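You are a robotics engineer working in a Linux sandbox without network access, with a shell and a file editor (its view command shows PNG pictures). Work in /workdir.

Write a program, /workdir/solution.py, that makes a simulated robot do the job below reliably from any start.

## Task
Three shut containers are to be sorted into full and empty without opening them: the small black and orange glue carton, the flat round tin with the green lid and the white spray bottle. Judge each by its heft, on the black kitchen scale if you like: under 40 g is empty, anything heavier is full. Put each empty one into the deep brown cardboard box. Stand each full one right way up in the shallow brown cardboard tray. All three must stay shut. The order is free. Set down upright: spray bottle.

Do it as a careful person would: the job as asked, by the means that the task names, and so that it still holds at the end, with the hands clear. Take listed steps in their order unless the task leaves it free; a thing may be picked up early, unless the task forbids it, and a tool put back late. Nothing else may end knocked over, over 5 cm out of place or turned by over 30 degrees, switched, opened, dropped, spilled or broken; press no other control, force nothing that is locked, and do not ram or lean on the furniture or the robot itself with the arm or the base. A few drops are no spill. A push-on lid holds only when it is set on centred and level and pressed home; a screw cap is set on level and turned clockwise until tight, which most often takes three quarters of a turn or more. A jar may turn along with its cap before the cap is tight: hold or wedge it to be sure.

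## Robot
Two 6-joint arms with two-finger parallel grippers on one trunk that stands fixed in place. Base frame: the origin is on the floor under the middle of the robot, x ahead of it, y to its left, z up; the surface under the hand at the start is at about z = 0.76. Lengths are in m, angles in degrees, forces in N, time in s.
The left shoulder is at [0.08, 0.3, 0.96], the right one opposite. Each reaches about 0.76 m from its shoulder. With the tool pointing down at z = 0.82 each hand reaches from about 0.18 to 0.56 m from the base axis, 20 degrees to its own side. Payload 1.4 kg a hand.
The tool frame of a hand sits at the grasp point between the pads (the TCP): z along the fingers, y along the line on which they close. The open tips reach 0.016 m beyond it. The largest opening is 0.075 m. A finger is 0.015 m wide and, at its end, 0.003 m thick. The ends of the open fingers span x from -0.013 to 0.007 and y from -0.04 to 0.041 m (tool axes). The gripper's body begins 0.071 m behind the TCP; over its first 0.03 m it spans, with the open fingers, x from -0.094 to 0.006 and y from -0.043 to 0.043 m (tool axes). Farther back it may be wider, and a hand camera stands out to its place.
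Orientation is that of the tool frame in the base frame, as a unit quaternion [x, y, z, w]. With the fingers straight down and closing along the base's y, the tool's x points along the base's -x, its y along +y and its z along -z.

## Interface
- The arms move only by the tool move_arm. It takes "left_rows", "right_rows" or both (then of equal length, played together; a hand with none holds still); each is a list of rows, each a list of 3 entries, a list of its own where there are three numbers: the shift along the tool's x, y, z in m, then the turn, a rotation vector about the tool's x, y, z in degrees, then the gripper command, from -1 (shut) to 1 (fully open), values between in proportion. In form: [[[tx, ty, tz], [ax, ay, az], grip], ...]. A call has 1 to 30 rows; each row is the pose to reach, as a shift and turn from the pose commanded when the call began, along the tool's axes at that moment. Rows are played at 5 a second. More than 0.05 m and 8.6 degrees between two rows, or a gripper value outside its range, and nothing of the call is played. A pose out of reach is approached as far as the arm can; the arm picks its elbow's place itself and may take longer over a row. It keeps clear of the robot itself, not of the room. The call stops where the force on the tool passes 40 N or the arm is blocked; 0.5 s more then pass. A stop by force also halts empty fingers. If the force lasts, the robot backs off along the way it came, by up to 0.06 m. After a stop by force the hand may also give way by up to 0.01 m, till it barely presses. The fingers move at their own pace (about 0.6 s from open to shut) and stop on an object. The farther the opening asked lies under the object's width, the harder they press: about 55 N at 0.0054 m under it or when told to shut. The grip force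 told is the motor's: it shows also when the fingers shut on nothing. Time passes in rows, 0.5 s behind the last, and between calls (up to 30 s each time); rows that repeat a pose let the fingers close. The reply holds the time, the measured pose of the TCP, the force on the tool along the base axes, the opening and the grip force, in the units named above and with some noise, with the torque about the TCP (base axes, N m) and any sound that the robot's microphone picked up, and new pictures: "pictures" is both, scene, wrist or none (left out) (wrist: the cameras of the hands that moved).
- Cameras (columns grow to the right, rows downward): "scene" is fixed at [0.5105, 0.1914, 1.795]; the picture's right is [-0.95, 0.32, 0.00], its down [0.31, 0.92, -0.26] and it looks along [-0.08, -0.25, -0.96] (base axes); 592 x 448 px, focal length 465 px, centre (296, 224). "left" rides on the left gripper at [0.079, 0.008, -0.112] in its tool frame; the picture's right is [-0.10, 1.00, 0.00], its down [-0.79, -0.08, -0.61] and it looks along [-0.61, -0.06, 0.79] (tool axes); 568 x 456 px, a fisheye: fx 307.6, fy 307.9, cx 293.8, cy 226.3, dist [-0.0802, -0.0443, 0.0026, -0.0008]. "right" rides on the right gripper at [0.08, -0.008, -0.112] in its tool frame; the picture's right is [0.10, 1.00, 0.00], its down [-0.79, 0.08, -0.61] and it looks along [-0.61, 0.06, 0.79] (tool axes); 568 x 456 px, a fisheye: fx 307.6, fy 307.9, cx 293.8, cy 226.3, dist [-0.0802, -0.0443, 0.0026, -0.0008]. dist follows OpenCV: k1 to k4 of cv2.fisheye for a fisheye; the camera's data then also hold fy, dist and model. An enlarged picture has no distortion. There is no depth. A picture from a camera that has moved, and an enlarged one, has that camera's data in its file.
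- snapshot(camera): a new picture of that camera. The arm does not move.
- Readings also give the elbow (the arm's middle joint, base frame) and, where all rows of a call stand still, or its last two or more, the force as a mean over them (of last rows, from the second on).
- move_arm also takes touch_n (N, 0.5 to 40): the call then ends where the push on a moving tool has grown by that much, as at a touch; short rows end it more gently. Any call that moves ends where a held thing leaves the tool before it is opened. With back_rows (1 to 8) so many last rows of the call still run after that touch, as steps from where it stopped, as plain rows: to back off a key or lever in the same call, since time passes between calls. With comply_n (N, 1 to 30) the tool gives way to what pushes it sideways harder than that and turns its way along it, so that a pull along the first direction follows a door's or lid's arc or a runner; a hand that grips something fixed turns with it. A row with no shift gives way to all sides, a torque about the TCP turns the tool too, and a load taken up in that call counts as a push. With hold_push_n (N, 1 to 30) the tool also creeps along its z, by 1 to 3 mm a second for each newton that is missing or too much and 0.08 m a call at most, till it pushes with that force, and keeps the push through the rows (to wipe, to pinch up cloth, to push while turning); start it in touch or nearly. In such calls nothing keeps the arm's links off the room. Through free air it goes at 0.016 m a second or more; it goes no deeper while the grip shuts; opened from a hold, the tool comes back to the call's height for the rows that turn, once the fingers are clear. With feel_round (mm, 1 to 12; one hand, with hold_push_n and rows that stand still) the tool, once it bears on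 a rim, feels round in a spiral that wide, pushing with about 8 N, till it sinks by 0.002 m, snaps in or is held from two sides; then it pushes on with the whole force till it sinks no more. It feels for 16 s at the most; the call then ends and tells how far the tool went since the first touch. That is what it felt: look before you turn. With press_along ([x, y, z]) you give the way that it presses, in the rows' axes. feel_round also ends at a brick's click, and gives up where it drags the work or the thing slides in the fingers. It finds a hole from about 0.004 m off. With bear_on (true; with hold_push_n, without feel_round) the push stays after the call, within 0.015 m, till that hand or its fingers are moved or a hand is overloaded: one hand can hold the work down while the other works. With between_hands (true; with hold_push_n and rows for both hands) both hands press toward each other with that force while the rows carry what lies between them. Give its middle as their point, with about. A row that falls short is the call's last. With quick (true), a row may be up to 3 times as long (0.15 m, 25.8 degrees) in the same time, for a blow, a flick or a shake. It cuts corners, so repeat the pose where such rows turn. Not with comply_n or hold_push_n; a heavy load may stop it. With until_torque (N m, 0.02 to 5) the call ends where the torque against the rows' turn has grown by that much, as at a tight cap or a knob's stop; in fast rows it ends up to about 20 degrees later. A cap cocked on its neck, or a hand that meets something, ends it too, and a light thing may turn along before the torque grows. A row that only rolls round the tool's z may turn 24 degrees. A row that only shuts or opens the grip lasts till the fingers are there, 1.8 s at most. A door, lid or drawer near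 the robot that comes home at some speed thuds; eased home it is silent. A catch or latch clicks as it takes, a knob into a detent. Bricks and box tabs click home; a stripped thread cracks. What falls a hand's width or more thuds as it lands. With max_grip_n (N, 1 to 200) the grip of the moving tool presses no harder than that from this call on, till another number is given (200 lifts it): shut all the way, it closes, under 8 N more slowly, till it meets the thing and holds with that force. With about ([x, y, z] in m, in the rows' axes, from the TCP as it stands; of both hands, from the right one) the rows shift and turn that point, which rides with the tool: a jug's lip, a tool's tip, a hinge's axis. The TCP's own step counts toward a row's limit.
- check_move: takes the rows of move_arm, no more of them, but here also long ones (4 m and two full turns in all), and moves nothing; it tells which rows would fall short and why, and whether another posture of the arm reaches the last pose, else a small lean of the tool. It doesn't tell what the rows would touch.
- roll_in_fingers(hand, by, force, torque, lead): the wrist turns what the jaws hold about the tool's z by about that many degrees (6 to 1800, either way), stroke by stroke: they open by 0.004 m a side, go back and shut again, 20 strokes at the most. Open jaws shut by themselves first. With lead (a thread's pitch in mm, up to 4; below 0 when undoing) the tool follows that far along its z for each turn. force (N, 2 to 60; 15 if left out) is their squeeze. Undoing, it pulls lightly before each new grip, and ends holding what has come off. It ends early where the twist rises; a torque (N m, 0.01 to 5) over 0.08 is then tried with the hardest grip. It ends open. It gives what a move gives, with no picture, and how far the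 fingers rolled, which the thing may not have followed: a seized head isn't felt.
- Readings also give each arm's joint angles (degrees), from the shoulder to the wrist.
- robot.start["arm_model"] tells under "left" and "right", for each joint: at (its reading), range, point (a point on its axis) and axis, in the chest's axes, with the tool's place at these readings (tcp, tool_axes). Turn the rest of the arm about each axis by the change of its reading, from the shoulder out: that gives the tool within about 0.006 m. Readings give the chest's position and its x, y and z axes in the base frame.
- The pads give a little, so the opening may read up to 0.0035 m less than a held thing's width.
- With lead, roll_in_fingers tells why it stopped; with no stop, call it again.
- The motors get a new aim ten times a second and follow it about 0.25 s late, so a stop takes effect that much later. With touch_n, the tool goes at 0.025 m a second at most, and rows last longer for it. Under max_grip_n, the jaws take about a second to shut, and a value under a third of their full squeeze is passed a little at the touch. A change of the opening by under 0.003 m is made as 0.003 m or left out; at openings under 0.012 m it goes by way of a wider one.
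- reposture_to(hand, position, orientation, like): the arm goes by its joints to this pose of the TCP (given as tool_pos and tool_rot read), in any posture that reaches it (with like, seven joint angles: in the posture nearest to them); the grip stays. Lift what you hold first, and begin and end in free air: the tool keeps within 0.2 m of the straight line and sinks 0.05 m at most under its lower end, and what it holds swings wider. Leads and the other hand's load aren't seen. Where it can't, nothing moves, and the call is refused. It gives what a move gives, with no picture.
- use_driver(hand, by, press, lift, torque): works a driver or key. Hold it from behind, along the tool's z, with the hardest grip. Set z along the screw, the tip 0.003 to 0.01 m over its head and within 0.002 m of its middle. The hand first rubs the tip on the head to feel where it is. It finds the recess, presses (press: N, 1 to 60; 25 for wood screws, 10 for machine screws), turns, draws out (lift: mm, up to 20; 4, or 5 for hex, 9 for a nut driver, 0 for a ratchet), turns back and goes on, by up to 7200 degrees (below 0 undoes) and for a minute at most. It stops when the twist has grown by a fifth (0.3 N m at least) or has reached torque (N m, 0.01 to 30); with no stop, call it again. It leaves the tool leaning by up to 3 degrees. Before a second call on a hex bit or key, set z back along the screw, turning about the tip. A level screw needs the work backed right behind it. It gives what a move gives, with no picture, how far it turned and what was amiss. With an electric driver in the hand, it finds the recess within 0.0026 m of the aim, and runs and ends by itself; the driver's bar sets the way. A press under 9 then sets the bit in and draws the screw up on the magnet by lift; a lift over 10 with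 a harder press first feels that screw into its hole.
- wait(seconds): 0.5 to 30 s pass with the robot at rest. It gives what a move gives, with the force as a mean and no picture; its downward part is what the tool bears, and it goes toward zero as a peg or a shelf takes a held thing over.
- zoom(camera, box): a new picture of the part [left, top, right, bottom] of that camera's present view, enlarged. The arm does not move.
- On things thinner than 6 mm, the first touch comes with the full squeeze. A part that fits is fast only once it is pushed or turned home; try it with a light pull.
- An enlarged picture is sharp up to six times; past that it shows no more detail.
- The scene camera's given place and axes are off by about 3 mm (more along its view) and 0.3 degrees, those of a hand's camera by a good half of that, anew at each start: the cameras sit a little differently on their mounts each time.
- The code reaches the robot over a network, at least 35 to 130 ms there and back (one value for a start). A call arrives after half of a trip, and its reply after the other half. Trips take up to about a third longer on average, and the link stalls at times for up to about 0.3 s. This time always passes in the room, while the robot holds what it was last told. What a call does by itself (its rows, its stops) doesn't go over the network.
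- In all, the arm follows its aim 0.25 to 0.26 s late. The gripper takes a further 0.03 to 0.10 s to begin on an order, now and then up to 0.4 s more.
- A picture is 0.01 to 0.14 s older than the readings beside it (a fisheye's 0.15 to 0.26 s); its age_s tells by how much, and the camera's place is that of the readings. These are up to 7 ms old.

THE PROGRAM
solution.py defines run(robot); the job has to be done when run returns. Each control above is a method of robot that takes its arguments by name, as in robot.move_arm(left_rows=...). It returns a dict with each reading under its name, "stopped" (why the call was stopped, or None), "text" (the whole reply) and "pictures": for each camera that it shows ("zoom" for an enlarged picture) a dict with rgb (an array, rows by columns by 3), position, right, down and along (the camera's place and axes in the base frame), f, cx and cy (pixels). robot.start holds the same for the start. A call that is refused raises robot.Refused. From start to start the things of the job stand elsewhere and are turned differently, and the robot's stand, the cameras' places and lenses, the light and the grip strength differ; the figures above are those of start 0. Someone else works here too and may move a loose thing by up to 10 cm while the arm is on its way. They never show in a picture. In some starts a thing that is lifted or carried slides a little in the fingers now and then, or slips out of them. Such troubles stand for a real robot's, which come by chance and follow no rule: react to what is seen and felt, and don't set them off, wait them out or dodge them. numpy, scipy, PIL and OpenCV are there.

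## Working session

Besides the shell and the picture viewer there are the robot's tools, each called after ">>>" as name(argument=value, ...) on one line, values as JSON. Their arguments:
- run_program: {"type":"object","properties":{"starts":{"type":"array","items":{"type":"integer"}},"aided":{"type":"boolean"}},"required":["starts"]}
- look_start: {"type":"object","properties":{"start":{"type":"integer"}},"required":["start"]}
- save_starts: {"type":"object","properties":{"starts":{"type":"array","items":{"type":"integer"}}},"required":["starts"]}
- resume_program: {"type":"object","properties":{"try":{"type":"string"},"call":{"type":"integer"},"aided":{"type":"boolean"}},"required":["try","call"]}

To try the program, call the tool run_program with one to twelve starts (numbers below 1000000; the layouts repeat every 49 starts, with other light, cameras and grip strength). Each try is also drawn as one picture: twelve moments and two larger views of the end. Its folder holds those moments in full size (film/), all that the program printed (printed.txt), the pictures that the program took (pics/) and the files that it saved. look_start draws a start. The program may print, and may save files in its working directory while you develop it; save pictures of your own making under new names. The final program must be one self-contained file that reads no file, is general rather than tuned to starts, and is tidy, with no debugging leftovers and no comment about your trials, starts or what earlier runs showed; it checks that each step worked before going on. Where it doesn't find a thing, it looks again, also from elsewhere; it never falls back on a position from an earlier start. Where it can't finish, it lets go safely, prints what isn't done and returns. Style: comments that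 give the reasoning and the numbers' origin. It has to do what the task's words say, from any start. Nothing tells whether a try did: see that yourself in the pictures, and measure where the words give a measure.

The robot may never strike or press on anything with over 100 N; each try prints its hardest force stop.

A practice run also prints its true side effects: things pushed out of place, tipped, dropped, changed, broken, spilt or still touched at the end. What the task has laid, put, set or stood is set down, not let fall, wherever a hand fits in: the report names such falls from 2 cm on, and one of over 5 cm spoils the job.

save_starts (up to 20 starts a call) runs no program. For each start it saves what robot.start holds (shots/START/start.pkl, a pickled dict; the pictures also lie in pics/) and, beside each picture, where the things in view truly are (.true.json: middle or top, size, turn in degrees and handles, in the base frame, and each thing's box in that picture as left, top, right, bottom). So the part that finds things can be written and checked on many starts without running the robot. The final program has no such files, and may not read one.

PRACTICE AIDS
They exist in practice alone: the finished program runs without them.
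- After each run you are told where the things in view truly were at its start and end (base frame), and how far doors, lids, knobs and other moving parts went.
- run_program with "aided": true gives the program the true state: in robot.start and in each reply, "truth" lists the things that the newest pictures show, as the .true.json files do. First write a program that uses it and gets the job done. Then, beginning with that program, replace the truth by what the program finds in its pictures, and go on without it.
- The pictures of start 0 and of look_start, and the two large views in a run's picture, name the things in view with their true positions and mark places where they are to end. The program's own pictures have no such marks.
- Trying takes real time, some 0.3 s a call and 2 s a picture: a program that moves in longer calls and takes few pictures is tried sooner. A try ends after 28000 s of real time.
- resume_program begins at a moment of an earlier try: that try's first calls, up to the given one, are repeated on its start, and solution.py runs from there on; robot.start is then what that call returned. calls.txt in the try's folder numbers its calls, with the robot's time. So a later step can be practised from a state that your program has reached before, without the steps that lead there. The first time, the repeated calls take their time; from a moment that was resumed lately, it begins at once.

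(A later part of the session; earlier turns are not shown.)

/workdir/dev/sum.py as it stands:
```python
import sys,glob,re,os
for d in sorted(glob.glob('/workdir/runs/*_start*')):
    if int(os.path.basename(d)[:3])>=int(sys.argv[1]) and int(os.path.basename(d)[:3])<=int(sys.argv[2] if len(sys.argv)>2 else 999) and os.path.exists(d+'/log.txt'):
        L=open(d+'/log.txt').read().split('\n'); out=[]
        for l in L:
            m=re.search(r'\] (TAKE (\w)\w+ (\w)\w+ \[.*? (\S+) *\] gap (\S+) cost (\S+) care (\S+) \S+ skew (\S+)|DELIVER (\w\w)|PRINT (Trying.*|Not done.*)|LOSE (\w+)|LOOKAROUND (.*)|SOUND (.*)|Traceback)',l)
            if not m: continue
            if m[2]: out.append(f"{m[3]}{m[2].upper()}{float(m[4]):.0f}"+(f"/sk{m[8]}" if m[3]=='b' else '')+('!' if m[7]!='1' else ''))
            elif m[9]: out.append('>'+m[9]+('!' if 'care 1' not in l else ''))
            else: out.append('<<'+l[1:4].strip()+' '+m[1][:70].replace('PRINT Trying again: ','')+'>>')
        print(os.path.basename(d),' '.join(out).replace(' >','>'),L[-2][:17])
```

>>> run_program(starts=[98,99,100,101,102,103,104,105,106,107,108,109])

```text
start 98: the program ran to its end; ended at 987 s after 554 calls; force stops 0; side effects: carton was pushed out of place; glue box is still touched; picture: runs/034_start98/film.png
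truly, at the start (base frame, m): glue box middle [0.405, -0.13, 0.773], turned 92.0 degrees; packing box middle [0.53, -0.27, 0.802], turned 90.0 degrees; needle tin middle [0.6, -0.1, 0.768], turned 90.0 degrees; carton lid top [0.587, 0.18, 0.764], turned -89.0 degrees; spray bottle middle [0.623, 0.0, 0.895], turned 180.0 degrees; glue box flap middle [0.407, -0.18, 0.777], turned to 90.0 degrees (shut 90.0, open 0.0); box lid middle [0.587, 0.18, 0.772], turned -89.0 degrees; tin lid middle [0.6, -0.1, 0.774], turned 90.0 degrees; spray bottle trigger middle [0.659, 0.0, 0.985], turned to -0.0 degrees (shut 0.0, open 20.0)
truly, at the end (base frame, m): glue box middle [0.442, -0.035, 0.873], turned 80.0 degrees; packing box middle [0.426, -0.023, 0.827], turned 170.0 degrees; needle tin middle [0.6, -0.1, 0.768], turned 90.0 degrees; carton lid top [0.587, 0.18, 0.764], turned -90.0 degrees; spray bottle middle [0.589, 0.228, 0.899], turned -135.0 degrees; glue box flap middle [0.433, -0.085, 0.878], turned to 90.0 degrees (shut 90.0, open 0.0); tin lid middle [0.6, -0.1, 0.774], turned 90.0 degrees; box lid middle [0.587, 0.18, 0.772], turned -90.0 degrees; napkin holder middle [0.778, 0.0, 0.797], turned 86.0 degrees; napkin holder middle [0.765, -0.125, 0.797], turned 93.0 degrees; napkin holder middle [0.765, 0.125, 0.797], turned 88.0 degrees; spray bottle trigger middle [0.615, 0.254, 0.989], turned to -0.0 degrees (shut 0.0, open 20.0); mixing cup middle [0.7, 0.25, 0.781], turned 90.0 degrees; napkin holder middle [0.842, -0.127, 0.797], turned 89.0 degrees; napkin holder middle [0.865, 0.107, 0.798], turned 86.0 degrees; napkin holder middle [0.885, -0.021, 0.798], turned 84.0 degrees
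truly, parts that move: glue box flap turns from 90 (shut) to 0 (open) degrees: 90 at the start, 90 to 90 on the way, 90 at the end; spray bottle trigger turns from 0 (shut) to 20 (open) degrees: -0 at the start, -0 to -0 on the way, -0 at the end; kitchen scale tare button slides from 0 (shut) to 2 (open) mm: -0 at the start, -0 to -0 on the way, -0 at the end
calls 554 time 987.4 cpu 99

start 99: the program ran to its end; ended at 631 s after 288 calls; force stops 0; side effects: spray tipped; spray was dropped, not set down; picture: runs/034_start99/film.png
truly, at the start (base frame, m): glue box middle [0.428, 0.083, 0.773], turned -32.0 degrees; packing box middle [0.427, -0.226, 0.802], turned 27.0 degrees; carton lid top [0.465, 0.319, 0.764], turned 137.0 degrees; spray bottle middle [0.614, 0.062, 0.895], turned -87.0 degrees; kitchen scale middle [0.48, -0.47, 0.769], turned -90.0 degrees; kitchen scale tare button middle [0.394, -0.525, 0.779], slid to -0.0 (shut 0.0, open 0.002); slotted base middle [0.67, -0.31, 0.763], turned 94.0 degrees; glue box flap middle [0.385, 0.109, 0.777], turned to 90.0 degrees (shut 90.0, open 0.0); tin lid middle [0.55, -0.05, 0.774], turned 90.0 degrees; engraved panel middle [0.708, -0.473, 0.761], turned 96.0 degrees; spray bottle trigger middle [0.612, 0.099, 0.985], turned to -0.0 degrees (shut 0.0, open 20.0); box lid middle [0.465, 0.319, 0.772], turned 137.0 degrees; napkin holder middle [0.715, -0.075, 0.797], turned 93.0 degrees; plain panel middle [0.698, -0.597, 0.761], turned 85.0 degrees
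truly, at the end (base frame, m): glue box middle [0.427, -0.226, 0.777], turned -152.0 degrees; packing box middle [0.427, -0.226, 0.802], turned 27.0 degrees; needle tin middle [0.506, 0.278, 0.772], turned 151.0 degrees; carton lid top [0.465, 0.319, 0.764], turned 137.0 degrees; spray bottle middle [0.671, 0.047, 0.828], turned 76.0 degrees
truly, parts that move: kitchen scale tare button slides from 0 (shut) to 2 (open) mm: -0 at the start, -0 to -0 on the way, -0 at the end; glue box flap turns from 90 (shut) to 0 (open) degrees: 90 at the start, 90 to 90 on the way, 90 at the end; spray bottle trigger turns from 0 (shut) to 20 (open) degrees: -0 at the start, -0 to -0 on the way, -0 at the end
calls 288 time 631.3 cpu 120

start 100: the program ran to its end; ended at 416 s after 221 calls; force stops 0; side effects: none; picture: runs/034_start100/film.png
truly, at the start (base frame, m): glue box middle [0.41, 0.055, 0.773], turned -84.0 degrees; packing box middle [0.54, -0.284, 0.802], turned -141.0 degrees; needle tin middle [0.6, -0.1, 0.768], turned 90.0 degrees; carton lid top [0.549, 0.191, 0.764], turned 99.0 degrees; spray bottle middle [0.623, 0.0, 0.895], turned 180.0 degrees; box lid middle [0.549, 0.191, 0.772], turned 99.0 degrees; glue box flap middle [0.404, 0.105, 0.777], turned to 90.0 degrees (shut 90.0, open 0.0); kitchen scale middle [0.53, -0.52, 0.769], turned -90.0 degrees; kitchen scale tare button middle [0.444, -0.575, 0.779], slid to -0.0 (shut 0.0, open 0.002); tin lid middle [0.6, -0.1, 0.774], turned 90.0 degrees; mixing cup middle [0.7, 0.25, 0.781], turned 90.0 degrees; slotted base middle [0.72, -0.36, 0.763], turned 94.0 degrees; glue cap middle [0.77, 0.306, 0.771], turned -144.0 degrees; spray bottle trigger middle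 [0.659, 0.0, 0.985], turned to -0.0 degrees (shut 0.0, open 20.0); napkin holder middle [0.765, 0.125, 0.797], turned 88.0 degrees; napkin holder middle [0.765, -0.125, 0.797], turned 93.0 degrees
truly, at the end (base frame, m): glue box middle [0.524, -0.3, 0.777], turned -140.0 degrees; packing box middle [0.54, -0.284, 0.802], turned -141.0 degrees; needle tin middle [0.56, 0.133, 0.771], turned 172.0 degrees; carton lid top [0.549, 0.191, 0.764], turned 99.0 degrees; spray bottle middle [0.537, 0.237, 0.899], turned 142.0 degrees
truly, parts that move: glue box flap turns from 90 (shut) to 0 (open) degrees: 90 at the start, 90 to 90 on the way, 90 at the end; kitchen scale tare button slides from 0 (shut) to 2 (open) mm: -0 at the start, -0 to -0 on the way, -0 at the end; spray bottle trigger turns from 0 (shut) to 20 (open) degrees: -0 at the start, -0 to -0 on the way, -0 at the end
calls 221 time 415.6 cpu 74

start 101: the program ran to its end; ended at 405 s after 220 calls; force stops 0; side effects: none; picture: runs/034_start101/film.png
truly, at the start (base frame, m): glue box middle [0.434, -0.01, 0.773], turned -3.0 degrees; packing box middle [0.437, -0.289, 0.802], turned 93.0 degrees; needle tin middle [0.55, -0.1, 0.768], turned 90.0 degrees; carton lid top [0.406, 0.199, 0.764], turned 57.0 degrees; spray bottle middle [0.638, 0.005, 0.895], turned 92.0 degrees; box lid middle [0.406, 0.199, 0.772], turned 57.0 degrees; kitchen scale middle [0.48, -0.52, 0.769], turned -90.0 degrees; tin lid middle [0.55, -0.1, 0.774], turned 90.0 degrees; mixing cup middle [0.65, 0.25, 0.781], turned 90.0 degrees; kitchen scale tare button middle [0.394, -0.575, 0.779], slid to -0.0 (shut 0.0, open 0.002); slotted base middle [0.67, -0.36, 0.763], turned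 94.0 degrees; glue box flap middle [0.384, -0.008, 0.777], turned to 90.0 degrees (shut 90.0, open 0.0); glue cap middle [0.72, 0.306, 0.771], turned -144.0 degrees; napkin holder middle [0.715, 0.125, 0.797], turned 88.0 degrees; napkin holder middle [0.715, -0.125, 0.797], turned 93.0 degrees; glue tube middle [0.757, 0.325, 0.766], turned -144.0 degrees
truly, at the end (base frame, m): glue box middle [0.434, -0.283, 0.777], turned -87.0 degrees; packing box middle [0.437, -0.289, 0.802], turned 93.0 degrees; needle tin middle [0.369, 0.141, 0.771], turned 148.0 degrees; carton lid top [0.406, 0.199, 0.764], turned 57.0 degrees; spray bottle middle [0.444, 0.236, 0.899], turned -168.0 degrees
truly, parts that move: kitchen scale tare button slides from 0 (shut) to 2 (open) mm: -0 at the start, -0 to -0 on the way, -0 at the end; glue box flap turns from 90 (shut) to 0 (open) degrees: 90 at the start, 90 to 90 on the way, 90 at the end; spray bottle trigger turns from 0 (shut) to 20 (open) degrees: -0 at the start, -0 to -0 on the way, -0 at the end
calls 220 time 404.8 cpu 69

start 102: the program ran to its end; ended at 474 s after 255 calls; force stops 0; side effects: none; picture: runs/034_start102/film.png
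truly, at the start (base frame, m): glue box middle [0.409, -0.004, 0.773], turned 97.0 degrees; packing box middle [0.581, -0.171, 0.802], turned 6.0 degrees; needle tin middle [0.6, -0.05, 0.768], turned 90.0 degrees; carton lid top [0.505, 0.235, 0.764], turned 104.0 degrees; spray bottle middle [0.682, 0.09, 0.895], turned 78.0 degrees; box lid middle [0.505, 0.235, 0.772], turned 104.0 degrees; kitchen scale middle [0.53, -0.47, 0.769], turned -90.0 degrees; kitchen scale tare button middle [0.444, -0.525, 0.779], slid to -0.0 (shut 0.0, open 0.002); glue box flap middle [0.416, -0.054, 0.777], turned to 90.0 degrees (shut 90.0, open 0.0); mixing cup middle [0.7, 0.3, 0.781], turned 90.0 degrees; tin lid middle [0.6, -0.05, 0.774], turned 90.0 degrees; slotted base middle [0.72, -0.31, 0.763], turned 94.0 degrees; spray bottle trigger middle [0.675, 0.054, 0.985], turned to -0.0 degrees (shut 0.0, open 20.0); glue cap middle [0.77, 0.356, 0.771], turned -144.0 degrees; napkin holder middle [0.765, 0.175, 0.797], turned 88.0 degrees; engraved panel middle [0.758, -0.473, 0.761], turned 96.0 degrees
truly, at the end (base frame, m): glue box middle [0.558, -0.175, 0.777], turned -174.0 degrees; packing box middle [0.581, -0.171, 0.802], turned 6.0 degrees; needle tin middle [0.519, 0.177, 0.771], turned 89.0 degrees; carton lid top [0.505, 0.235, 0.764], turned 104.0 degrees; spray bottle middle [0.506, 0.302, 0.899], turned 60.0 degrees
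truly, parts that move: kitchen scale tare button slides from 0 (shut) to 2 (open) mm: -0 at the start, -0 to -0 on the way, -0 at the end; glue box flap turns from 90 (shut) to 0 (open) degrees: 90 at the start, 90 to 90 on the way, 90 at the end; spray bottle trigger turns from 0 (shut) to 20 (open) degrees: -0 at the start, -0 to -0 on the way, -0 at the end
calls 255 time 473.2 cpu 77

start 103: the program ran to its end; ended at 482 s after 260 calls; force stops 0; side effects: none; picture: runs/034_start103/film.png
truly, at the start (base frame, m): glue box middle [0.4, 0.014, 0.773], turned -69.0 degrees; packing box middle [0.475, -0.241, 0.802], turned -4.0 degrees; needle tin middle [0.6, -0.05, 0.768], turned 90.0 degrees; carton lid top [0.506, 0.301, 0.764], turned 49.0 degrees; spray bottle middle [0.674, 0.049, 0.895], turned -162.0 degrees; box lid middle [0.506, 0.301, 0.772], turned 49.0 degrees; kitchen scale middle [0.53, -0.47, 0.769], turned -90.0 degrees; kitchen scale tare button middle [0.444, -0.525, 0.779], slid to -0.0 (shut 0.0, open 0.002); glue box flap middle [0.381, 0.061, 0.777], turned to 90.0 degrees (shut 90.0, open 0.0); mixing cup middle [0.7, 0.3, 0.781], turned 90.0 degrees; tin lid middle [0.6, -0.05, 0.774], turned 90.0 degrees; slotted base middle [0.72, -0.31, 0.763], turned 94.0 degrees; glue cap middle [0.77, 0.356, 0.771], turned -144.0 degrees; napkin holder middle [0.765, 0.175, 0.797], turned 88.0 degrees; spray bottle trigger middle [0.709, 0.06, 0.985], turned to -0.0 degrees (shut 0.0, open 20.0); engraved panel middle [0.758, -0.473, 0.761], turned 96.0 degrees
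truly, at the end (base frame, m): glue box middle [0.481, -0.241, 0.777], turned 176.0 degrees; packing box middle [0.475, -0.241, 0.802], turned -4.0 degrees; carton lid top [0.506, 0.301, 0.764], turned 49.0 degrees; spray bottle middle [0.536, 0.336, 0.899], turned -161.0 degrees
truly, parts that move: kitchen scale tare button slides from 0 (shut) to 2 (open) mm: -0 at the start, -0 to -0 on the way, -0 at the end; glue box flap turns from 90 (shut) to 0 (open) degrees: 90 at the start, 90 to 90 on the way, 90 at the end; spray bottle trigger turns from 0 (shut) to 20 (open) degrees: -0 at the start, -0 to -0 on the way, -0 at the end
calls 260 time 480.7 cpu 91

start 104: the program ran to its end; ended at 419 s after 228 calls; force stops 0; side effects: none; picture: runs/034_start104/film.png
truly, at the start (base frame, m): glue box middle [0.364, -0.051, 0.773], turned -29.0 degrees; packing box middle [0.459, -0.215, 0.802], turned -22.0 degrees; needle tin middle [0.5, -0.05, 0.768], turned 90.0 degrees; carton lid top [0.384, 0.254, 0.764], turned -98.0 degrees; spray bottle middle [0.576, 0.067, 0.895], turned -13.0 degrees; box lid middle [0.384, 0.254, 0.772], turned -98.0 degrees; kitchen scale middle [0.43, -0.47, 0.769], turned -90.0 degrees; mixing cup middle [0.6, 0.3, 0.781], turned 90.0 degrees; slotted base middle [0.62, -0.31, 0.763], turned 94.0 degrees; kitchen scale tare button middle [0.344, -0.525, 0.779], slid to -0.0 (shut 0.0, open 0.002); spray bottle trigger middle [0.54, 0.075, 0.985], turned to -0.0 degrees (shut 0.0, open 20.0); tin lid middle [0.5, -0.05, 0.774], turned 90.0 degrees; glue cap middle [0.67, 0.356, 0.771], turned -144.0 degrees; glue box flap middle [0.32, -0.027, 0.777], turned to 90.0 degrees (shut 90.0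, open 0.0); napkin holder middle [0.665, 0.175, 0.797], turned 88.0 degrees; glue tube middle [0.707, 0.375, 0.766], turned -144.0 degrees
truly, at the end (base frame, m): glue box middle [0.446, -0.211, 0.777], turned -21.0 degrees; packing box middle [0.459, -0.215, 0.802], turned -22.0 degrees; carton lid top [0.385, 0.254, 0.764], turned -99.0 degrees; spray bottle middle [0.395, 0.299, 0.899], turned 35.0 degrees; spray bottle trigger middle [0.365, 0.278, 0.989], turned to -0.0 degrees (shut 0.0, open 20.0)
truly, parts that move: kitchen scale tare button slides from 0 (shut) to 2 (open) mm: -0 at the start, -0 to -0 on the way, -0 at the end; spray bottle trigger turns from 0 (shut) to 20 (open) degrees: -0 at the start, -0 to -0 on the way, -0 at the end; glue box flap turns from 90 (shut) to 0 (open) degrees: 90 at the start, 90 to 90 on the way, 90 at the end
calls 228 time 419.0 cpu 73

start 105: the program ran to its end; ended at 525 s after 273 calls; force stops 0; side effects: none; picture: runs/034_start105/film.png
truly, at the start (base frame, m): glue box middle [0.379, 0.043, 0.773], turned -94.0 degrees; packing box middle [0.418, -0.172, 0.802], turned -22.0 degrees; needle tin middle [0.55, 0.0, 0.768], turned 90.0 degrees; carton lid top [0.52, 0.353, 0.764], turned 96.0 degrees; spray bottle middle [0.595, 0.094, 0.895], turned -5.0 degrees; kitchen scale middle [0.48, -0.42, 0.769], turned -90.0 degrees; box lid middle [0.52, 0.353, 0.772], turned 96.0 degrees; kitchen scale tare button middle [0.394, -0.475, 0.779], slid to -0.0 (shut 0.0, open 0.002); glue box flap middle [0.382, 0.093, 0.777], turned to 90.0 degrees (shut 90.0, open 0.0); spray bottle trigger middle [0.558, 0.098, 0.985], turned to -0.0 degrees (shut 0.0, open 20.0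); mixing cup middle [0.65, 0.35, 0.781], turned 90.0 degrees; slotted base middle [0.67, -0.26, 0.763], turned 94.0 degrees; napkin holder middle [0.715, 0.225, 0.797], turned 88.0 degrees; engraved panel middle [0.708, -0.423, 0.761], turned 96.0 degrees; tin lid middle [0.55, 0.0, 0.774], turned 90.0 degrees; glue cap middle [0.72, 0.406, 0.771], turned -144.0 degrees
truly, at the end (base frame, m): glue box middle [0.421, -0.178, 0.777], turned 158.0 degrees; packing box middle [0.418, -0.173, 0.802], turned -22.0 degrees; carton lid top [0.521, 0.353, 0.764], turned 96.0 degrees; spray bottle middle [0.511, 0.391, 0.899], turned 52.0 degrees
truly, parts that move: kitchen scale tare button slides from 0 (shut) to 2 (open) mm: -0 at the start, -0 to -0 on the way, -0 at the end; glue box flap turns from 90 (shut) to 0 (open) degrees: 90 at the start, 90 to 90 on the way, 90 at the end; spray bottle trigger turns from 0 (shut) to 20 (open) degrees: -0 at the start, -0 to -0 on the way, -0 at the end
calls 273 time 523.8 cpu 87

start 106: the program ran to its end; ended at 482 s after 273 calls; force stops 0; side effects: none; picture: runs/034_start106/film.png
truly, at the start (base frame, m): glue box middle [0.37, 0.009, 0.773], turned 21.0 degrees; packing box middle [0.37, -0.187, 0.802], turned 101.0 degrees; needle tin middle [0.5, -0.05, 0.768], turned 90.0 degrees; carton lid top [0.401, 0.263, 0.764], turned 97.0 degrees; spray bottle middle [0.538, 0.112, 0.895], turned -91.0 degrees; box lid middle [0.401, 0.263, 0.772], turned 97.0 degrees; kitchen scale middle [0.43, -0.47, 0.769], turned -90.0 degrees; spray bottle trigger middle [0.539, 0.149, 0.985], turned to -0.0 degrees (shut 0.0, open 20.0); mixing cup middle [0.6, 0.3, 0.781], turned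 90.0 degrees; slotted base middle [0.62, -0.31, 0.763], turned 94.0 degrees; kitchen scale tare button middle [0.344, -0.525, 0.779], slid to -0.0 (shut 0.0, open 0.002); tin lid middle [0.5, -0.05, 0.774], turned 90.0 degrees; glue cap middle [0.67, 0.356, 0.771], turned -144.0 degrees; napkin holder middle [0.665, 0.175, 0.797], turned 88.0 degrees; glue box flap middle [0.323, -0.009, 0.777], turned to 90.0 degrees (shut 90.0, open 0.0); glue tube middle [0.707, 0.375, 0.766], turned -144.0 degrees
truly, at the end (base frame, m): glue box middle [0.366, -0.177, 0.777], turned -80.0 degrees; packing box middle [0.37, -0.187, 0.802], turned 101.0 degrees; needle tin middle [0.404, 0.193, 0.771], turned 174.0 degrees; carton lid top [0.401, 0.263, 0.764], turned 97.0 degrees; spray bottle middle [0.402, 0.318, 0.899], turned -114.0 degrees
truly, parts that move: spray bottle trigger turns from 0 (shut) to 20 (open) degrees: -0 at the start, -0 to -0 on the way, -0 at the end; kitchen scale tare button slides from 0 (shut) to 2 (open) mm: -0 at the start, -0 to -0 on the way, -0 at the end; glue box flap turns from 90 (shut) to 0 (open) degrees: 90 at the start, 90 to 90 on the way, 90 at the end
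calls 273 time 481.3 cpu 88

start 107: the program ran to its end; ended at 453 s after 235 calls; force stops 0; side effects: none; picture: runs/034_start107/film.png
truly, at the start (base frame, m): glue box middle [0.449, -0.009, 0.773], turned 9.0 degrees; packing box middle [0.577, -0.138, 0.802], turned -3.0 degrees; needle tin middle [0.6, 0.0, 0.768], turned 90.0 degrees; carton lid top [0.522, 0.303, 0.764], turned 159.0 degrees; spray bottle middle [0.493, 0.131, 0.895], turned 22.0 degrees; kitchen scale tare button middle [0.444, -0.475, 0.779], slid to -0.0 (shut 0.0, open 0.002); kitchen scale middle [0.53, -0.42, 0.769], turned -90.0 degrees; spray bottle trigger middle [0.459, 0.117, 0.985], turned to -0.0 degrees (shut 0.0, open 20.0); glue box flap middle [0.399, -0.017, 0.777], turned to 90.0 degrees (shut 90.0, open 0.0); slotted base middle [0.72, -0.26, 0.763], turned 94.0 degrees; tin lid middle [0.6, 0.0, 0.774], turned 90.0 degrees; engraved panel middle [0.758, -0.423, 0.761], turned 96.0 degrees; box lid middle [0.522, 0.303, 0.772], turned 159.0 degrees; plain panel middle [0.748, -0.547, 0.761], turned 85.0 degrees
truly, at the end (base frame, m): glue box middle [0.541, -0.134, 0.777], turned -3.0 degrees; packing box middle [0.577, -0.138, 0.802], turned -3.0 degrees; needle tin middle [0.459, 0.327, 0.771], turned 100.0 degrees; carton lid top [0.522, 0.303, 0.764], turned 159.0 degrees; spray bottle middle [0.565, 0.278, 0.899], turned 24.0 degrees
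truly, parts that move: kitchen scale tare button slides from 0 (shut) to 2 (open) mm: -0 at the start, -0 to -0 on the way, -0 at the end; spray bottle trigger turns from 0 (shut) to 20 (open) degrees: -0 at the start, -0 to -0 on the way, -0 at the end; glue box flap turns from 90 (shut) to 0 (open) degrees: 90 at the start, 90 to 90 on the way, 90 at the end
calls 235 time 452.9 cpu 90

start 108: the program ran to its end; ended at 491 s after 286 calls; force stops 0; side effects: none; picture: runs/034_start108/film.png
truly, at the start (base frame, m): glue box middle [0.437, -0.034, 0.773], turned -87.0 degrees; packing box middle [0.515, -0.247, 0.802], turned -1.0 degrees; needle tin middle [0.6, -0.1, 0.768], turned 90.0 degrees; carton lid top [0.486, 0.307, 0.764], turned 95.0 degrees; spray bottle middle [0.687, -0.121, 0.895], turned 82.0 degrees; box lid middle [0.486, 0.307, 0.772], turned 95.0 degrees; kitchen scale middle [0.53, -0.52, 0.769], turned -90.0 degrees; kitchen scale tare button middle [0.444, -0.575, 0.779], slid to -0.0 (shut 0.0, open 0.002); glue box flap middle [0.434, 0.016, 0.777], turned to 90.0 degrees (shut 90.0, open 0.0); tin lid middle [0.6, -0.1, 0.774], turned 90.0 degrees; mixing cup middle [0.7, 0.25, 0.781], turned 90.0 degrees; spray bottle trigger middle [0.682, -0.158, 0.985], turned to -0.0 degrees (shut 0.0, open 20.0); slotted base middle [0.72, -0.36, 0.763], turned 94.0 degrees; glue cap middle [0.77, 0.306, 0.771], turned -144.0 degrees; napkin holder middle [0.765, 0.125, 0.797], turned 88.0 degrees; napkin holder middle [0.765, -0.125, 0.797], turned 93.0 degrees
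truly, at the end (base frame, m): glue box middle [0.491, -0.247, 0.777], turned 179.0 degrees; packing box middle [0.515, -0.247, 0.802], turned -1.0 degrees; needle tin middle [0.493, 0.258, 0.771], turned 141.0 degrees; carton lid top [0.486, 0.307, 0.764], turned 95.0 degrees; spray bottle middle [0.484, 0.345, 0.899], turned 143.0 degrees
truly, parts that move: kitchen scale tare button slides from 0 (shut) to 2 (open) mm: -0 at the start, -0 to -0 on the way, -0 at the end; glue box flap turns from 90 (shut) to 0 (open) degrees: 90 at the start, 90 to 90 on the way, 90 at the end; spray bottle trigger turns from 0 (shut) to 20 (open) degrees: -0 at the start, -0 to -0 on the way, -0 at the end
calls 286 time 490.5 cpu 85

start 109: the program ran to its end; ended at 629 s after 291 calls; force stops 0; side effects: none; picture: runs/034_start109/film.png
truly, at the start (base frame, m): glue box middle [0.449, 0.108, 0.773], turned 107.0 degrees; packing box middle [0.44, -0.159, 0.802], turned -8.0 degrees; carton lid top [0.453, 0.315, 0.764], turned 87.0 degrees; spray bottle middle [0.597, 0.109, 0.895], turned -127.0 degrees; kitchen scale middle [0.48, -0.42, 0.769], turned -90.0 degrees; kitchen scale tare button middle [0.394, -0.475, 0.779], slid to -0.0 (shut 0.0, open 0.002); slotted base middle [0.67, -0.26, 0.763], turned 94.0 degrees; glue box flap middle [0.464, 0.06, 0.777], turned to 90.0 degrees (shut 90.0, open 0.0); tin lid middle [0.55, 0.0, 0.774], turned 90.0 degrees; engraved panel middle [0.708, -0.423, 0.761], turned 96.0 degrees; box lid middle [0.453, 0.315, 0.772], turned 87.0 degrees; plain panel middle [0.698, -0.547, 0.761], turned 85.0 degrees; napkin holder middle [0.715, -0.025, 0.797], turned 93.0 degrees
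truly, at the end (base frame, m): glue box middle [0.43, -0.159, 0.777], turned -7.0 degrees; packing box middle [0.44, -0.159, 0.802], turned -8.0 degrees; needle tin middle [0.459, 0.376, 0.771], turned 102.0 degrees; carton lid top [0.453, 0.315, 0.764], turned 87.0 degrees; spray bottle middle [0.448, 0.257, 0.899], turned -122.0 degrees
truly, parts that move: kitchen scale tare button slides from 0 (shut) to 2 (open) mm: -0 at the start, -0 to -0 on the way, -0 at the end; glue box flap turns from 90 (shut) to 0 (open) degrees: 90 at the start, 90 to 90 on the way, 90 at the end; spray bottle trigger turns from 0 (shut) to 20 (open) degrees: -0 at the start, -0 to -0 on the way, -0 at the end
calls 291 time 629.3 cpu 149
```

```bash
cd /workdir; python3 dev/sum.py 34 | cut -c1-420; echo; grep -n -E "TAKE|DELIVER|SETDOWN|PRINT|STOPPED|SOUND|LOSE" runs/034_start98/log.txt | head -24 | cut -c1-170
```

```text
034_start100 cR20>sc cR20>bo bL75/sk-180>tr tR45>sc tR45>tr [221 415.6 c 74] 
034_start101 cR10>sc cR10>bo tR25>sc tR25>tr bL75/sk-170>tr [220 404.8 c 69] 
034_start102 cR0>sc cR10>bo bL88/sk-152 <<100 the left arm can't reach along its way.>> <<100 the left arm can't reach along its way.>> bR88/sk-20>tr tL45!>ta tR25>sc tR45>tr [255 473.2 c 77] 
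034_start103 cR20>sc cR20 <<75 LOSE carton>> <<75 the carton isn't where it was.>> cR10>bo tR38>sc tR25>ta tL25>tr bL75/sk-180>tr [260 480.7 c 91] 
034_start104 cR-10>sc cR0>bo tR25>sc tR25>tr bL60/sk0>tr [228 419.0 c 73] 
034_start105 cR10 <<41 LOSE carton>> <<41 the carton isn't where it was.>> cR-10>sc cR0>bo tR45>sc <<114 the tin has slipped out.>> <<114 LOSE tin>> tR45>sc tR25>ta tL25>tr bL60/sk0>tr <<272 LOSE bottle>> [273 523.8 c 87] 
034_start106 cR10 <<44 LOSE carton>> <<44 the carton isn't where it was.>> cR30>sc cR10>bo>bo>bo>bo <<103 the things keep moving.>>>bo tR25>sc tR38>tr <<164 the tin has slipped out.>> <<164 LOSE tin>> <<170 LOOKAROUND ['tin']>> tR38>tr bR75/sk-180>tr>tr [273 481.3 c 88] 
034_start107 cR10>sc cR20>bo tR38>sc bL60/sk0>tr tR25>ta tL45>tr! [235 452.9 c 90] 
034_start108 cR-20 <<45 the right arm can't reach along its way.>> <<45 the right arm can't reach along its way.>> <<49 LOSE carton>> cR20>sc cR20>bo tR38>sc tR25>ta tL25>tr>tr bR100/sk-96>tr [286 490.5 c 85] 
034_start109 cL20>ta cR10>sc cR10>bo bR75/sk-180 <<139 the bottle has slipped out.>> <<139 LOSE bottle>> bR75/sk-180>tr tR25>sc tR25!>ta tL45!>tr! [291 629.3 c149] 
034_start98 <<34 LOOKAROUND ['scale']>> cR20>sc <<58 LOSE box>>>sc bL75/sk-180>tr <<103 the bottle has slipped out.>> <<103 LOSE bottle>> bL60/sk-180>tr cR20!>bo! <<192 the carton has met something on its way down.>>>bo! <<205 the carton has met something on its way down.>>>bo!>bo! <<222 the carton has met something on its way down.>>>bo! <<224 LOSE box>>>ta <<231 the carton has met something on its way down.>>>ta <<
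034_start99 cR40 <<44 LOSE carton>> <<44 the carton isn't where it was.>> cR0>sc cR0>bo tR25>sc tR25>ta tL25>tr bL60/sk20>tr <<229 the bottle has slipped out.>> <<229 LOSE bottle>> <<236 LOOKAROUND ['bottle']>> <<288 PRINT Not done: the bottle.>> [288 631.3 c120] 

28:[ 44 112.7 c 40] TAKE right carton [ 411.5 -125.6  786.4   91.8   20. ] gap 0.052 cost 2.4 care 1 bottle skew 0
37:[ 55 138.9 c 45] DELIVER scale [ 541.9 -507.2  803.     3.    19.9] height 94 care 1 bottle
38:[ 58 146.5 c 45] LOSE box
46:[ 65 146.5 c 47] DELIVER scale [ 540.2 -516.   803.    -0.1   19.9] height 38 care 1 bottle
51:[ 68 151.9 c 48] SETDOWN [ 541.3 -516.   803.    -0.    19.9] at [ 539.1 -516.3  841.5    0.3   19.5]
61:[ 80 168.5 c 53] PRINT The carton weighs 6 g.
65:[ 84 178.1 c 56] TAKE left bottle [ 624.5    4.9 1004.9    0.3   75. ] gap 0.075 cost 0.3 care 1 bottle skew -180
81:[101 208.2 c 58] PRINT The bottle weighs about 309 g.
82:[101 208.2 c 58] DELIVER tray [ 586.2  242.8 1009.   -44.5   75. ] height 108 care 1 bottle
83:[102 209.1 c 58] STOPPED stopped (left hand): the held thing left the tool; the commanded pose is now the measured one
84:[103 209.9 c 58] PRINT Trying again: the bottle has slipped out.
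85:[103 209.9 c 58] LOSE bottle
90:[110 222.9 c 62] TAKE left bottle [ 611.6   10.5 1008.1    0.3   60. ] gap 0.075 cost 0.3 care 1 bottle skew -180
106:[128 254.1 c 63] DELIVER tray [ 585.5  229.5 1012.5   45.5   59.6] height 52 care 1 bottle
131:[151 272.5 c 64] SETDOWN [ 585.5  229.5 1012.5   45.5   59.6] at [ 588.2  228.4 1046.5   45.4   59.8]
151:[175 298.2 c 70] TAKE right carton [ 544.2 -519.8  804.4   -0.2   20. ] gap 0.075 cost 0.4 care 0.2 box skew 0
160:[184 325.6 c 73] DELIVER box [ 577.4 -279.6  784.3   -1.1   19.6] height 108 care 0.2 box
164:[187 330.0 c 75] SETDOWN [ 580.2 -276.9  784.3   -1.2   19.6] at [ 577.5 -283.6  890.2   -1.3   19.5]
170:[192 346.4 c 75] PRINT Trying again: the carton has met something on its way down.
171:[192 346.4 c 75] DELIVER box [ 580.2 -276.9  784.3   -1.2   19.6] height 52 care 0.2 box
177:[199 348.0 c 76] SETDOWN [ 577.7 -275.5  784.3   -0.7   19.6] at [ 578.3 -279.7  831.    -1.2   19.3]
183:[205 364.2 c 76] PRINT Trying again: the carton has met something on its way down.
184:[205 364.2 c 76] DELIVER box [ 577.7 -275.5  784.3   -0.7   19.6] height 52 care 0.2 box
190:[212 365.9 c 79] DELIVER box [ 566.  -282.7  784.3   -0.2   19.6] height 52 care 0.2 box
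```

View /workdir/runs/034_start98/film.png

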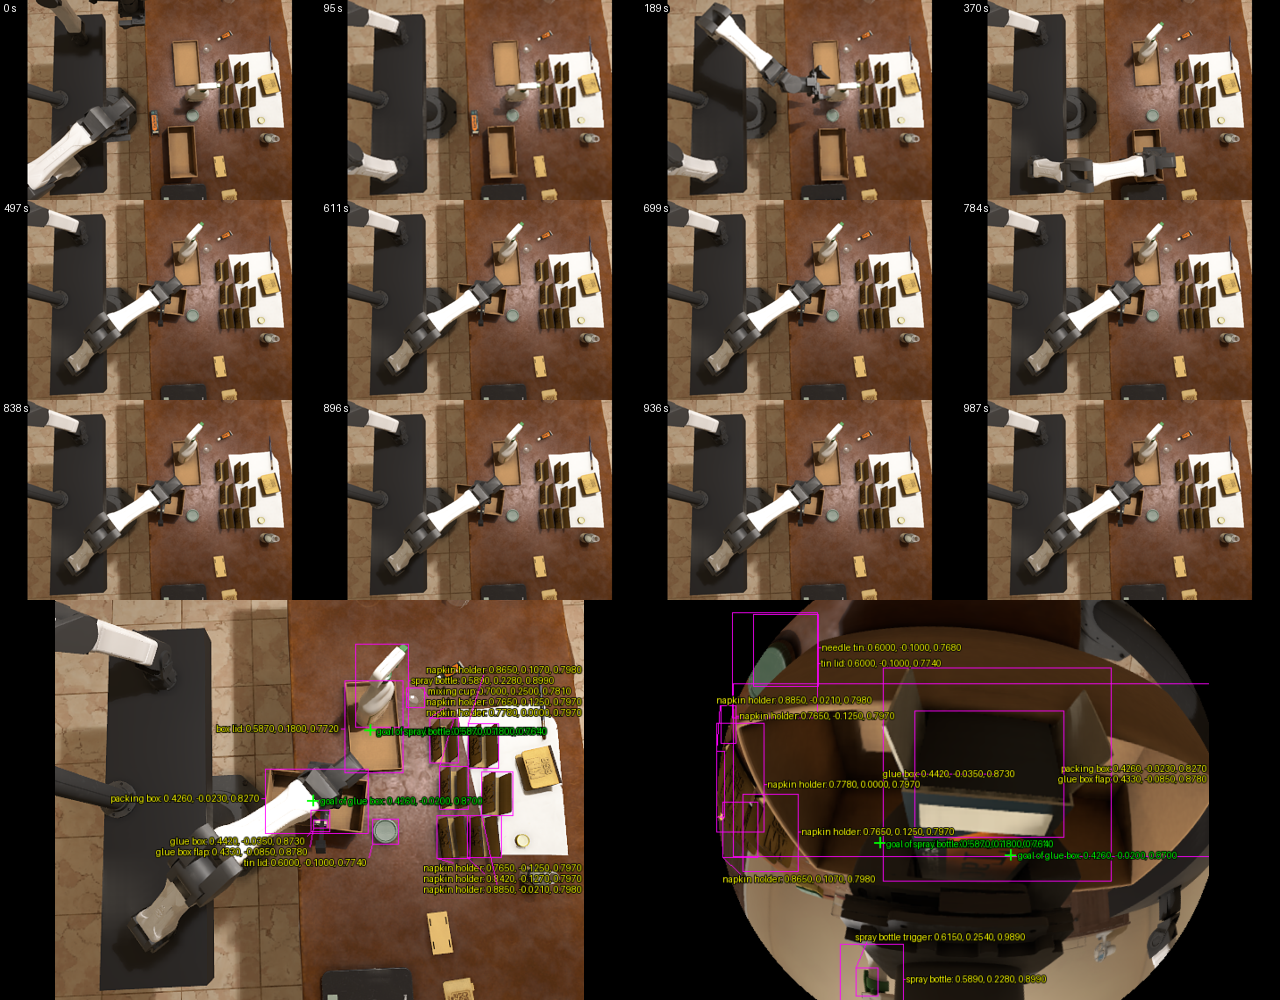

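```bash
cd /workdir; grep -n -B22 -A3 "bottle has slipped" runs/034_start99/log.txt | cut -c1-150 | grep -v "  go "; for r in 109 98; do grep -B3 "bottle has slipped" runs/034_start$r/log.txt | cut -c1-150; done; ls runs/034_start98/s*.pkl; cat dev/p1.py
```

```text
187-[209 451.5 c 89]       creep [616.   56.8   1.9] miss [-0.3  2.4 -6.3] [0.2 0.6 0.2] load 5.0 heft 5.6 gap 23.8
188-[210 452.3 c 89]       creep [615.   56.1   4.7] miss [-1.2  1.7 -3.5] [ 0.1 -0.   0.9] load 6.0 heft 7.0 gap 23.8
189-[211 453.2 c 89]       creep [617.7  55.6   8.4] miss [1.4 1.2 0.4] [-0.  -0.  -0.1] load 7.0 heft 7.1 gap 23.8
190-[211 453.2 c 89] PRINT The bottle weighs about 722 g.
191-[211 453.2 c 89] DELIVER tray [ 416.1  353.7 1013.9  -12.8   60.2] height 52 care 1 bottle
192-[212 454.4 c 89]       creep [618.4  56.4  14.9] miss [ 0.8  0.8 -5.5] [ 0.6 -0.2  0.3] load 7.1 heft 7.5 gap 23.8
193-[213 455.3 c 89]       creep [617.8  55.6  30.1] miss [ 0.1 -0.1 -2.7] [0.1 0.1 0. ] load 7.1 heft 7.5 gap 23.8
194-[214 456.2 c 89]       creep [615.9  57.2  42.9] miss [-1.6  1.2 -0.9] [-2.   4.  -1.8] load 7.1 heft 6.6 gap 23.8
195-[215 457.1 c 89]       creep [611.2  56.4  45.5] miss [-0.7 -0.4 -7.2] [ 2.  -3.   2.4] load 7.1 heft 8.7 gap 23.8
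196-[216 458.1 c 89]       creep [614.4  66.4  33.4] miss [  3.3   1.  -15.9] [ 1.8 -0.5  0.4] load 7.1 heft 8.8 gap 23.8
197-[217 459.0 c 89]       creep [605.7  75.4  57.4] miss [ 0.6  0.3 15.8] [-0.8 -1.3  0.1] load 7.1 heft 7.7 gap 23.8
198-[218 460.0 c 89]       creep [597.9  86.3  29.9] miss [-0.4  1.4 -5. ] [-0.2  1.4 -0.9] load 7.1 heft 7.6 gap 23.8
199-[219 460.9 c 89]       creep [592.1  94.5  30.1] miss [ 0.2 -0.2  2.4] [-0.1 -0.3  0.2] load 7.1 heft 7.9 gap 23.8
200-[220 461.8 c 89]       creep [584.5 105.   26.4] miss [-1.   0.5  0.4] [-0.3  0.3  0. ] load 7.1 heft 7.9 gap 23.8
201-[221 462.7 c 89]       creep [579.7 114.9  26.8] miss [0.7 0.6 0.8] [ 0.1 -0.3  0.2] load 7.1 heft 8.0 gap 23.8
202-[222 463.6 c 89]       creep [572.6 124.3  28.9] miss [0.  0.2 0.1] [-0.   0.1 -0.2] load 7.1 heft 7.7 gap 23.8
203-[223 464.4 c 89]       creep [564.2 133.6  36.7] miss [-1.9 -0.4  0.8] [-0.3  0.1  0.3] load 7.1 heft 8.1 gap 23.8
204-[224 465.3 c 89]       creep [558.8 143.9  41.8] miss [-0.9  0.1 -1.2] [-0.1  0.4 -0.2] load 7.1 heft 7.7 gap 23.8
205-[225 466.1 c 89]       creep [553.3 154.5  50.9] miss [0.1 0.9 0.9] [-0.2  0.1 -0.1] load 7.1 heft 7.8 gap 23.8
206-[226 467.0 c 89]       creep [547.9 162.4  52.3] miss [ 1.  -1.   2.3] [-0.  -0.2 -0.3] load 7.1 heft 7.6 gap 23.8
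207-[227 467.9 c 89]       creep [549.7 171.3  75.9] miss [ 8.7 -1.9 26.8] [-1.1 -1.  -3.5] load 7.1 heft 3.8 gap 24.5
208-[228 468.6 c 89] STOPPED stopped (left hand): the held thing left the tool; the commanded pose is now the measured one
209:[229 469.4 c 89] PRINT Trying again: the bottle has slipped out.
210-[229 469.4 c 89] LOSE bottle
212-[236 481.4 c 90]    sightings scene scale [(1.78, [476.0, -469.0])]
[136 302.2 c 68]       creep [601.8 119.6   1.4] miss [-0.6 -1.2 -6.5] [0.2 0.4 0.3] load 6.0 heft 6.4 gap 23.9
[137 303.1 c 68]       creep [601.5 119.9   2. ] miss [-0.8 -1.  -5.9] [0.2 0.4 0.2] load 7.0 heft 7.3 gap 23.9
[138 304.3 c 68] STOPPED stopped (right hand): the held thing left the tool; the commanded pose is now the measured one
[139 305.1 c 68] PRINT Trying again: the bottle has slipped out.
[101 208.2 c 58] PRINT The bottle weighs about 309 g.
[101 208.2 c 58] DELIVER tray [ 586.2  242.8 1009.   -44.5   75. ] height 108 care 1 bottle
[102 209.1 c 58] STOPPED stopped (left hand): the held thing left the tool; the commanded pose is now the measured one
[103 209.9 c 58] PRINT Trying again: the bottle has slipped out.
runs/034_start98/s044.pkl
runs/034_start98/s084.pkl
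runs/034_start98/s110.pkl
runs/034_start98/s175.pkl
from v1 import *
class Fake:
    def __init__(s,i): s.start=start(i)
def things_of(i):
    TT=true_things(truth(i))
    for k in (i+49,i-49):
        if 0<=k<60: TT={**true_things(truth(k)),**TT}
    if 'tray' not in TT: TT['tray']=Thing('tray',[.48,.3,.76],1.4)
    return TT
def perturb(TT,arms,i,seed):
    if not seed: return
    r=np.random.default_rng(1000*seed+i); d=np.r_[r.normal(0,.004,2),0]
    for n in TT: TT[n]=TT[n].moved(d+np.r_[r.normal(0,.002,2),0],r.normal(0,.02))
    for a in arms: a.errors=r.normal(0,1,21)*ERROR_SIZES*np.r_[[.7]*9,[.4]*6,[1]*6]
def sim(i,seed=0,verd={'carton':'box','tin':'tray','bottle':'tray'}):
    TT=things_of(i); f=Fake(i); arms=[Arm(f,n) for n in SIDES]; perturb(TT,arms,i,seed); P=Planner(TT); P.chart()
    for a in arms: a.joints=PARKED.copy()
    todo={'carton':['scale',verd['carton']],'tin':['scale',verd['tin']],'bottle':[verd['bottle']]}; out=[]; t0=time.time()
    for step in range(12):
        left=[n for n in todo if todo[n]]
        if not left: break
        left.sort(key=lambda n:(P.under(TT[n].place) or TRUNK[0]).name!='scale')
        plan=None
        for P.berths,n,P.care in [(b,n,c) for b,c in [m[::-1] for m in MARGINS] for n in left]:
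            if todo[n][0]=='scale' and any(m!=n and P.under(TT[m].place) is TT['scale'] for m in todo): continue
            plan=P.plan(arms,TT[n],todo[n][0])
            if plan: break
        if not plan: out.append('STUCK '+str([(n,todo[n][0]) for n in left])); import pickle; pickle.dump(({n:(t.place,t.yaw) for n,t in TT.items()},[a.errors for a in arms],None,P.resting,todo),open(f'/tmp/stuck_{i}_{seed}.pkl','wb')); break
        a,g,goal,then=plan; c,pose,way=P.delivery(a,g,g.pose,goal,then)
        r=P.route(a,a.joints_for(g.pose+g.back))
        room=P.clearance(a,a.joints_for(pose),g.release,g,g.thing_at(pose).place)
        out.append(f"{n[0]}{a.name[0].upper()}>{goal[:2]}({np.degrees(g.pose[4]):.0f} m{room*1000:.0f}{' c%.1f'%g.cost if g.cost>1.8 else ''}{' neck' if g.width==.0324 else ''}{' sk' if n=='bottle' and g.square and abs(np.sin(g.pose[3]-TT[n].yaw))>.1 else ''}{' LOW' if P.care<1 else ''}{' NOBERTH' if not P.berths else ' GRAZE' if 'box' in P.berths else ''}{' NOROUTE' if r is None else ''})")
        TT[n]=g.thing_at(pose)
        if goal!='table': todo[n].pop(0)
    print(i,seed,f'{time.time()-t0:.0f}s',' '.join(out),flush=True)
if __name__=='__main__':
    for seed in eval(sys.argv[2]) if len(sys.argv)>2 else [0]:
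        for i in eval(sys.argv[1]): sim(i,seed)
```

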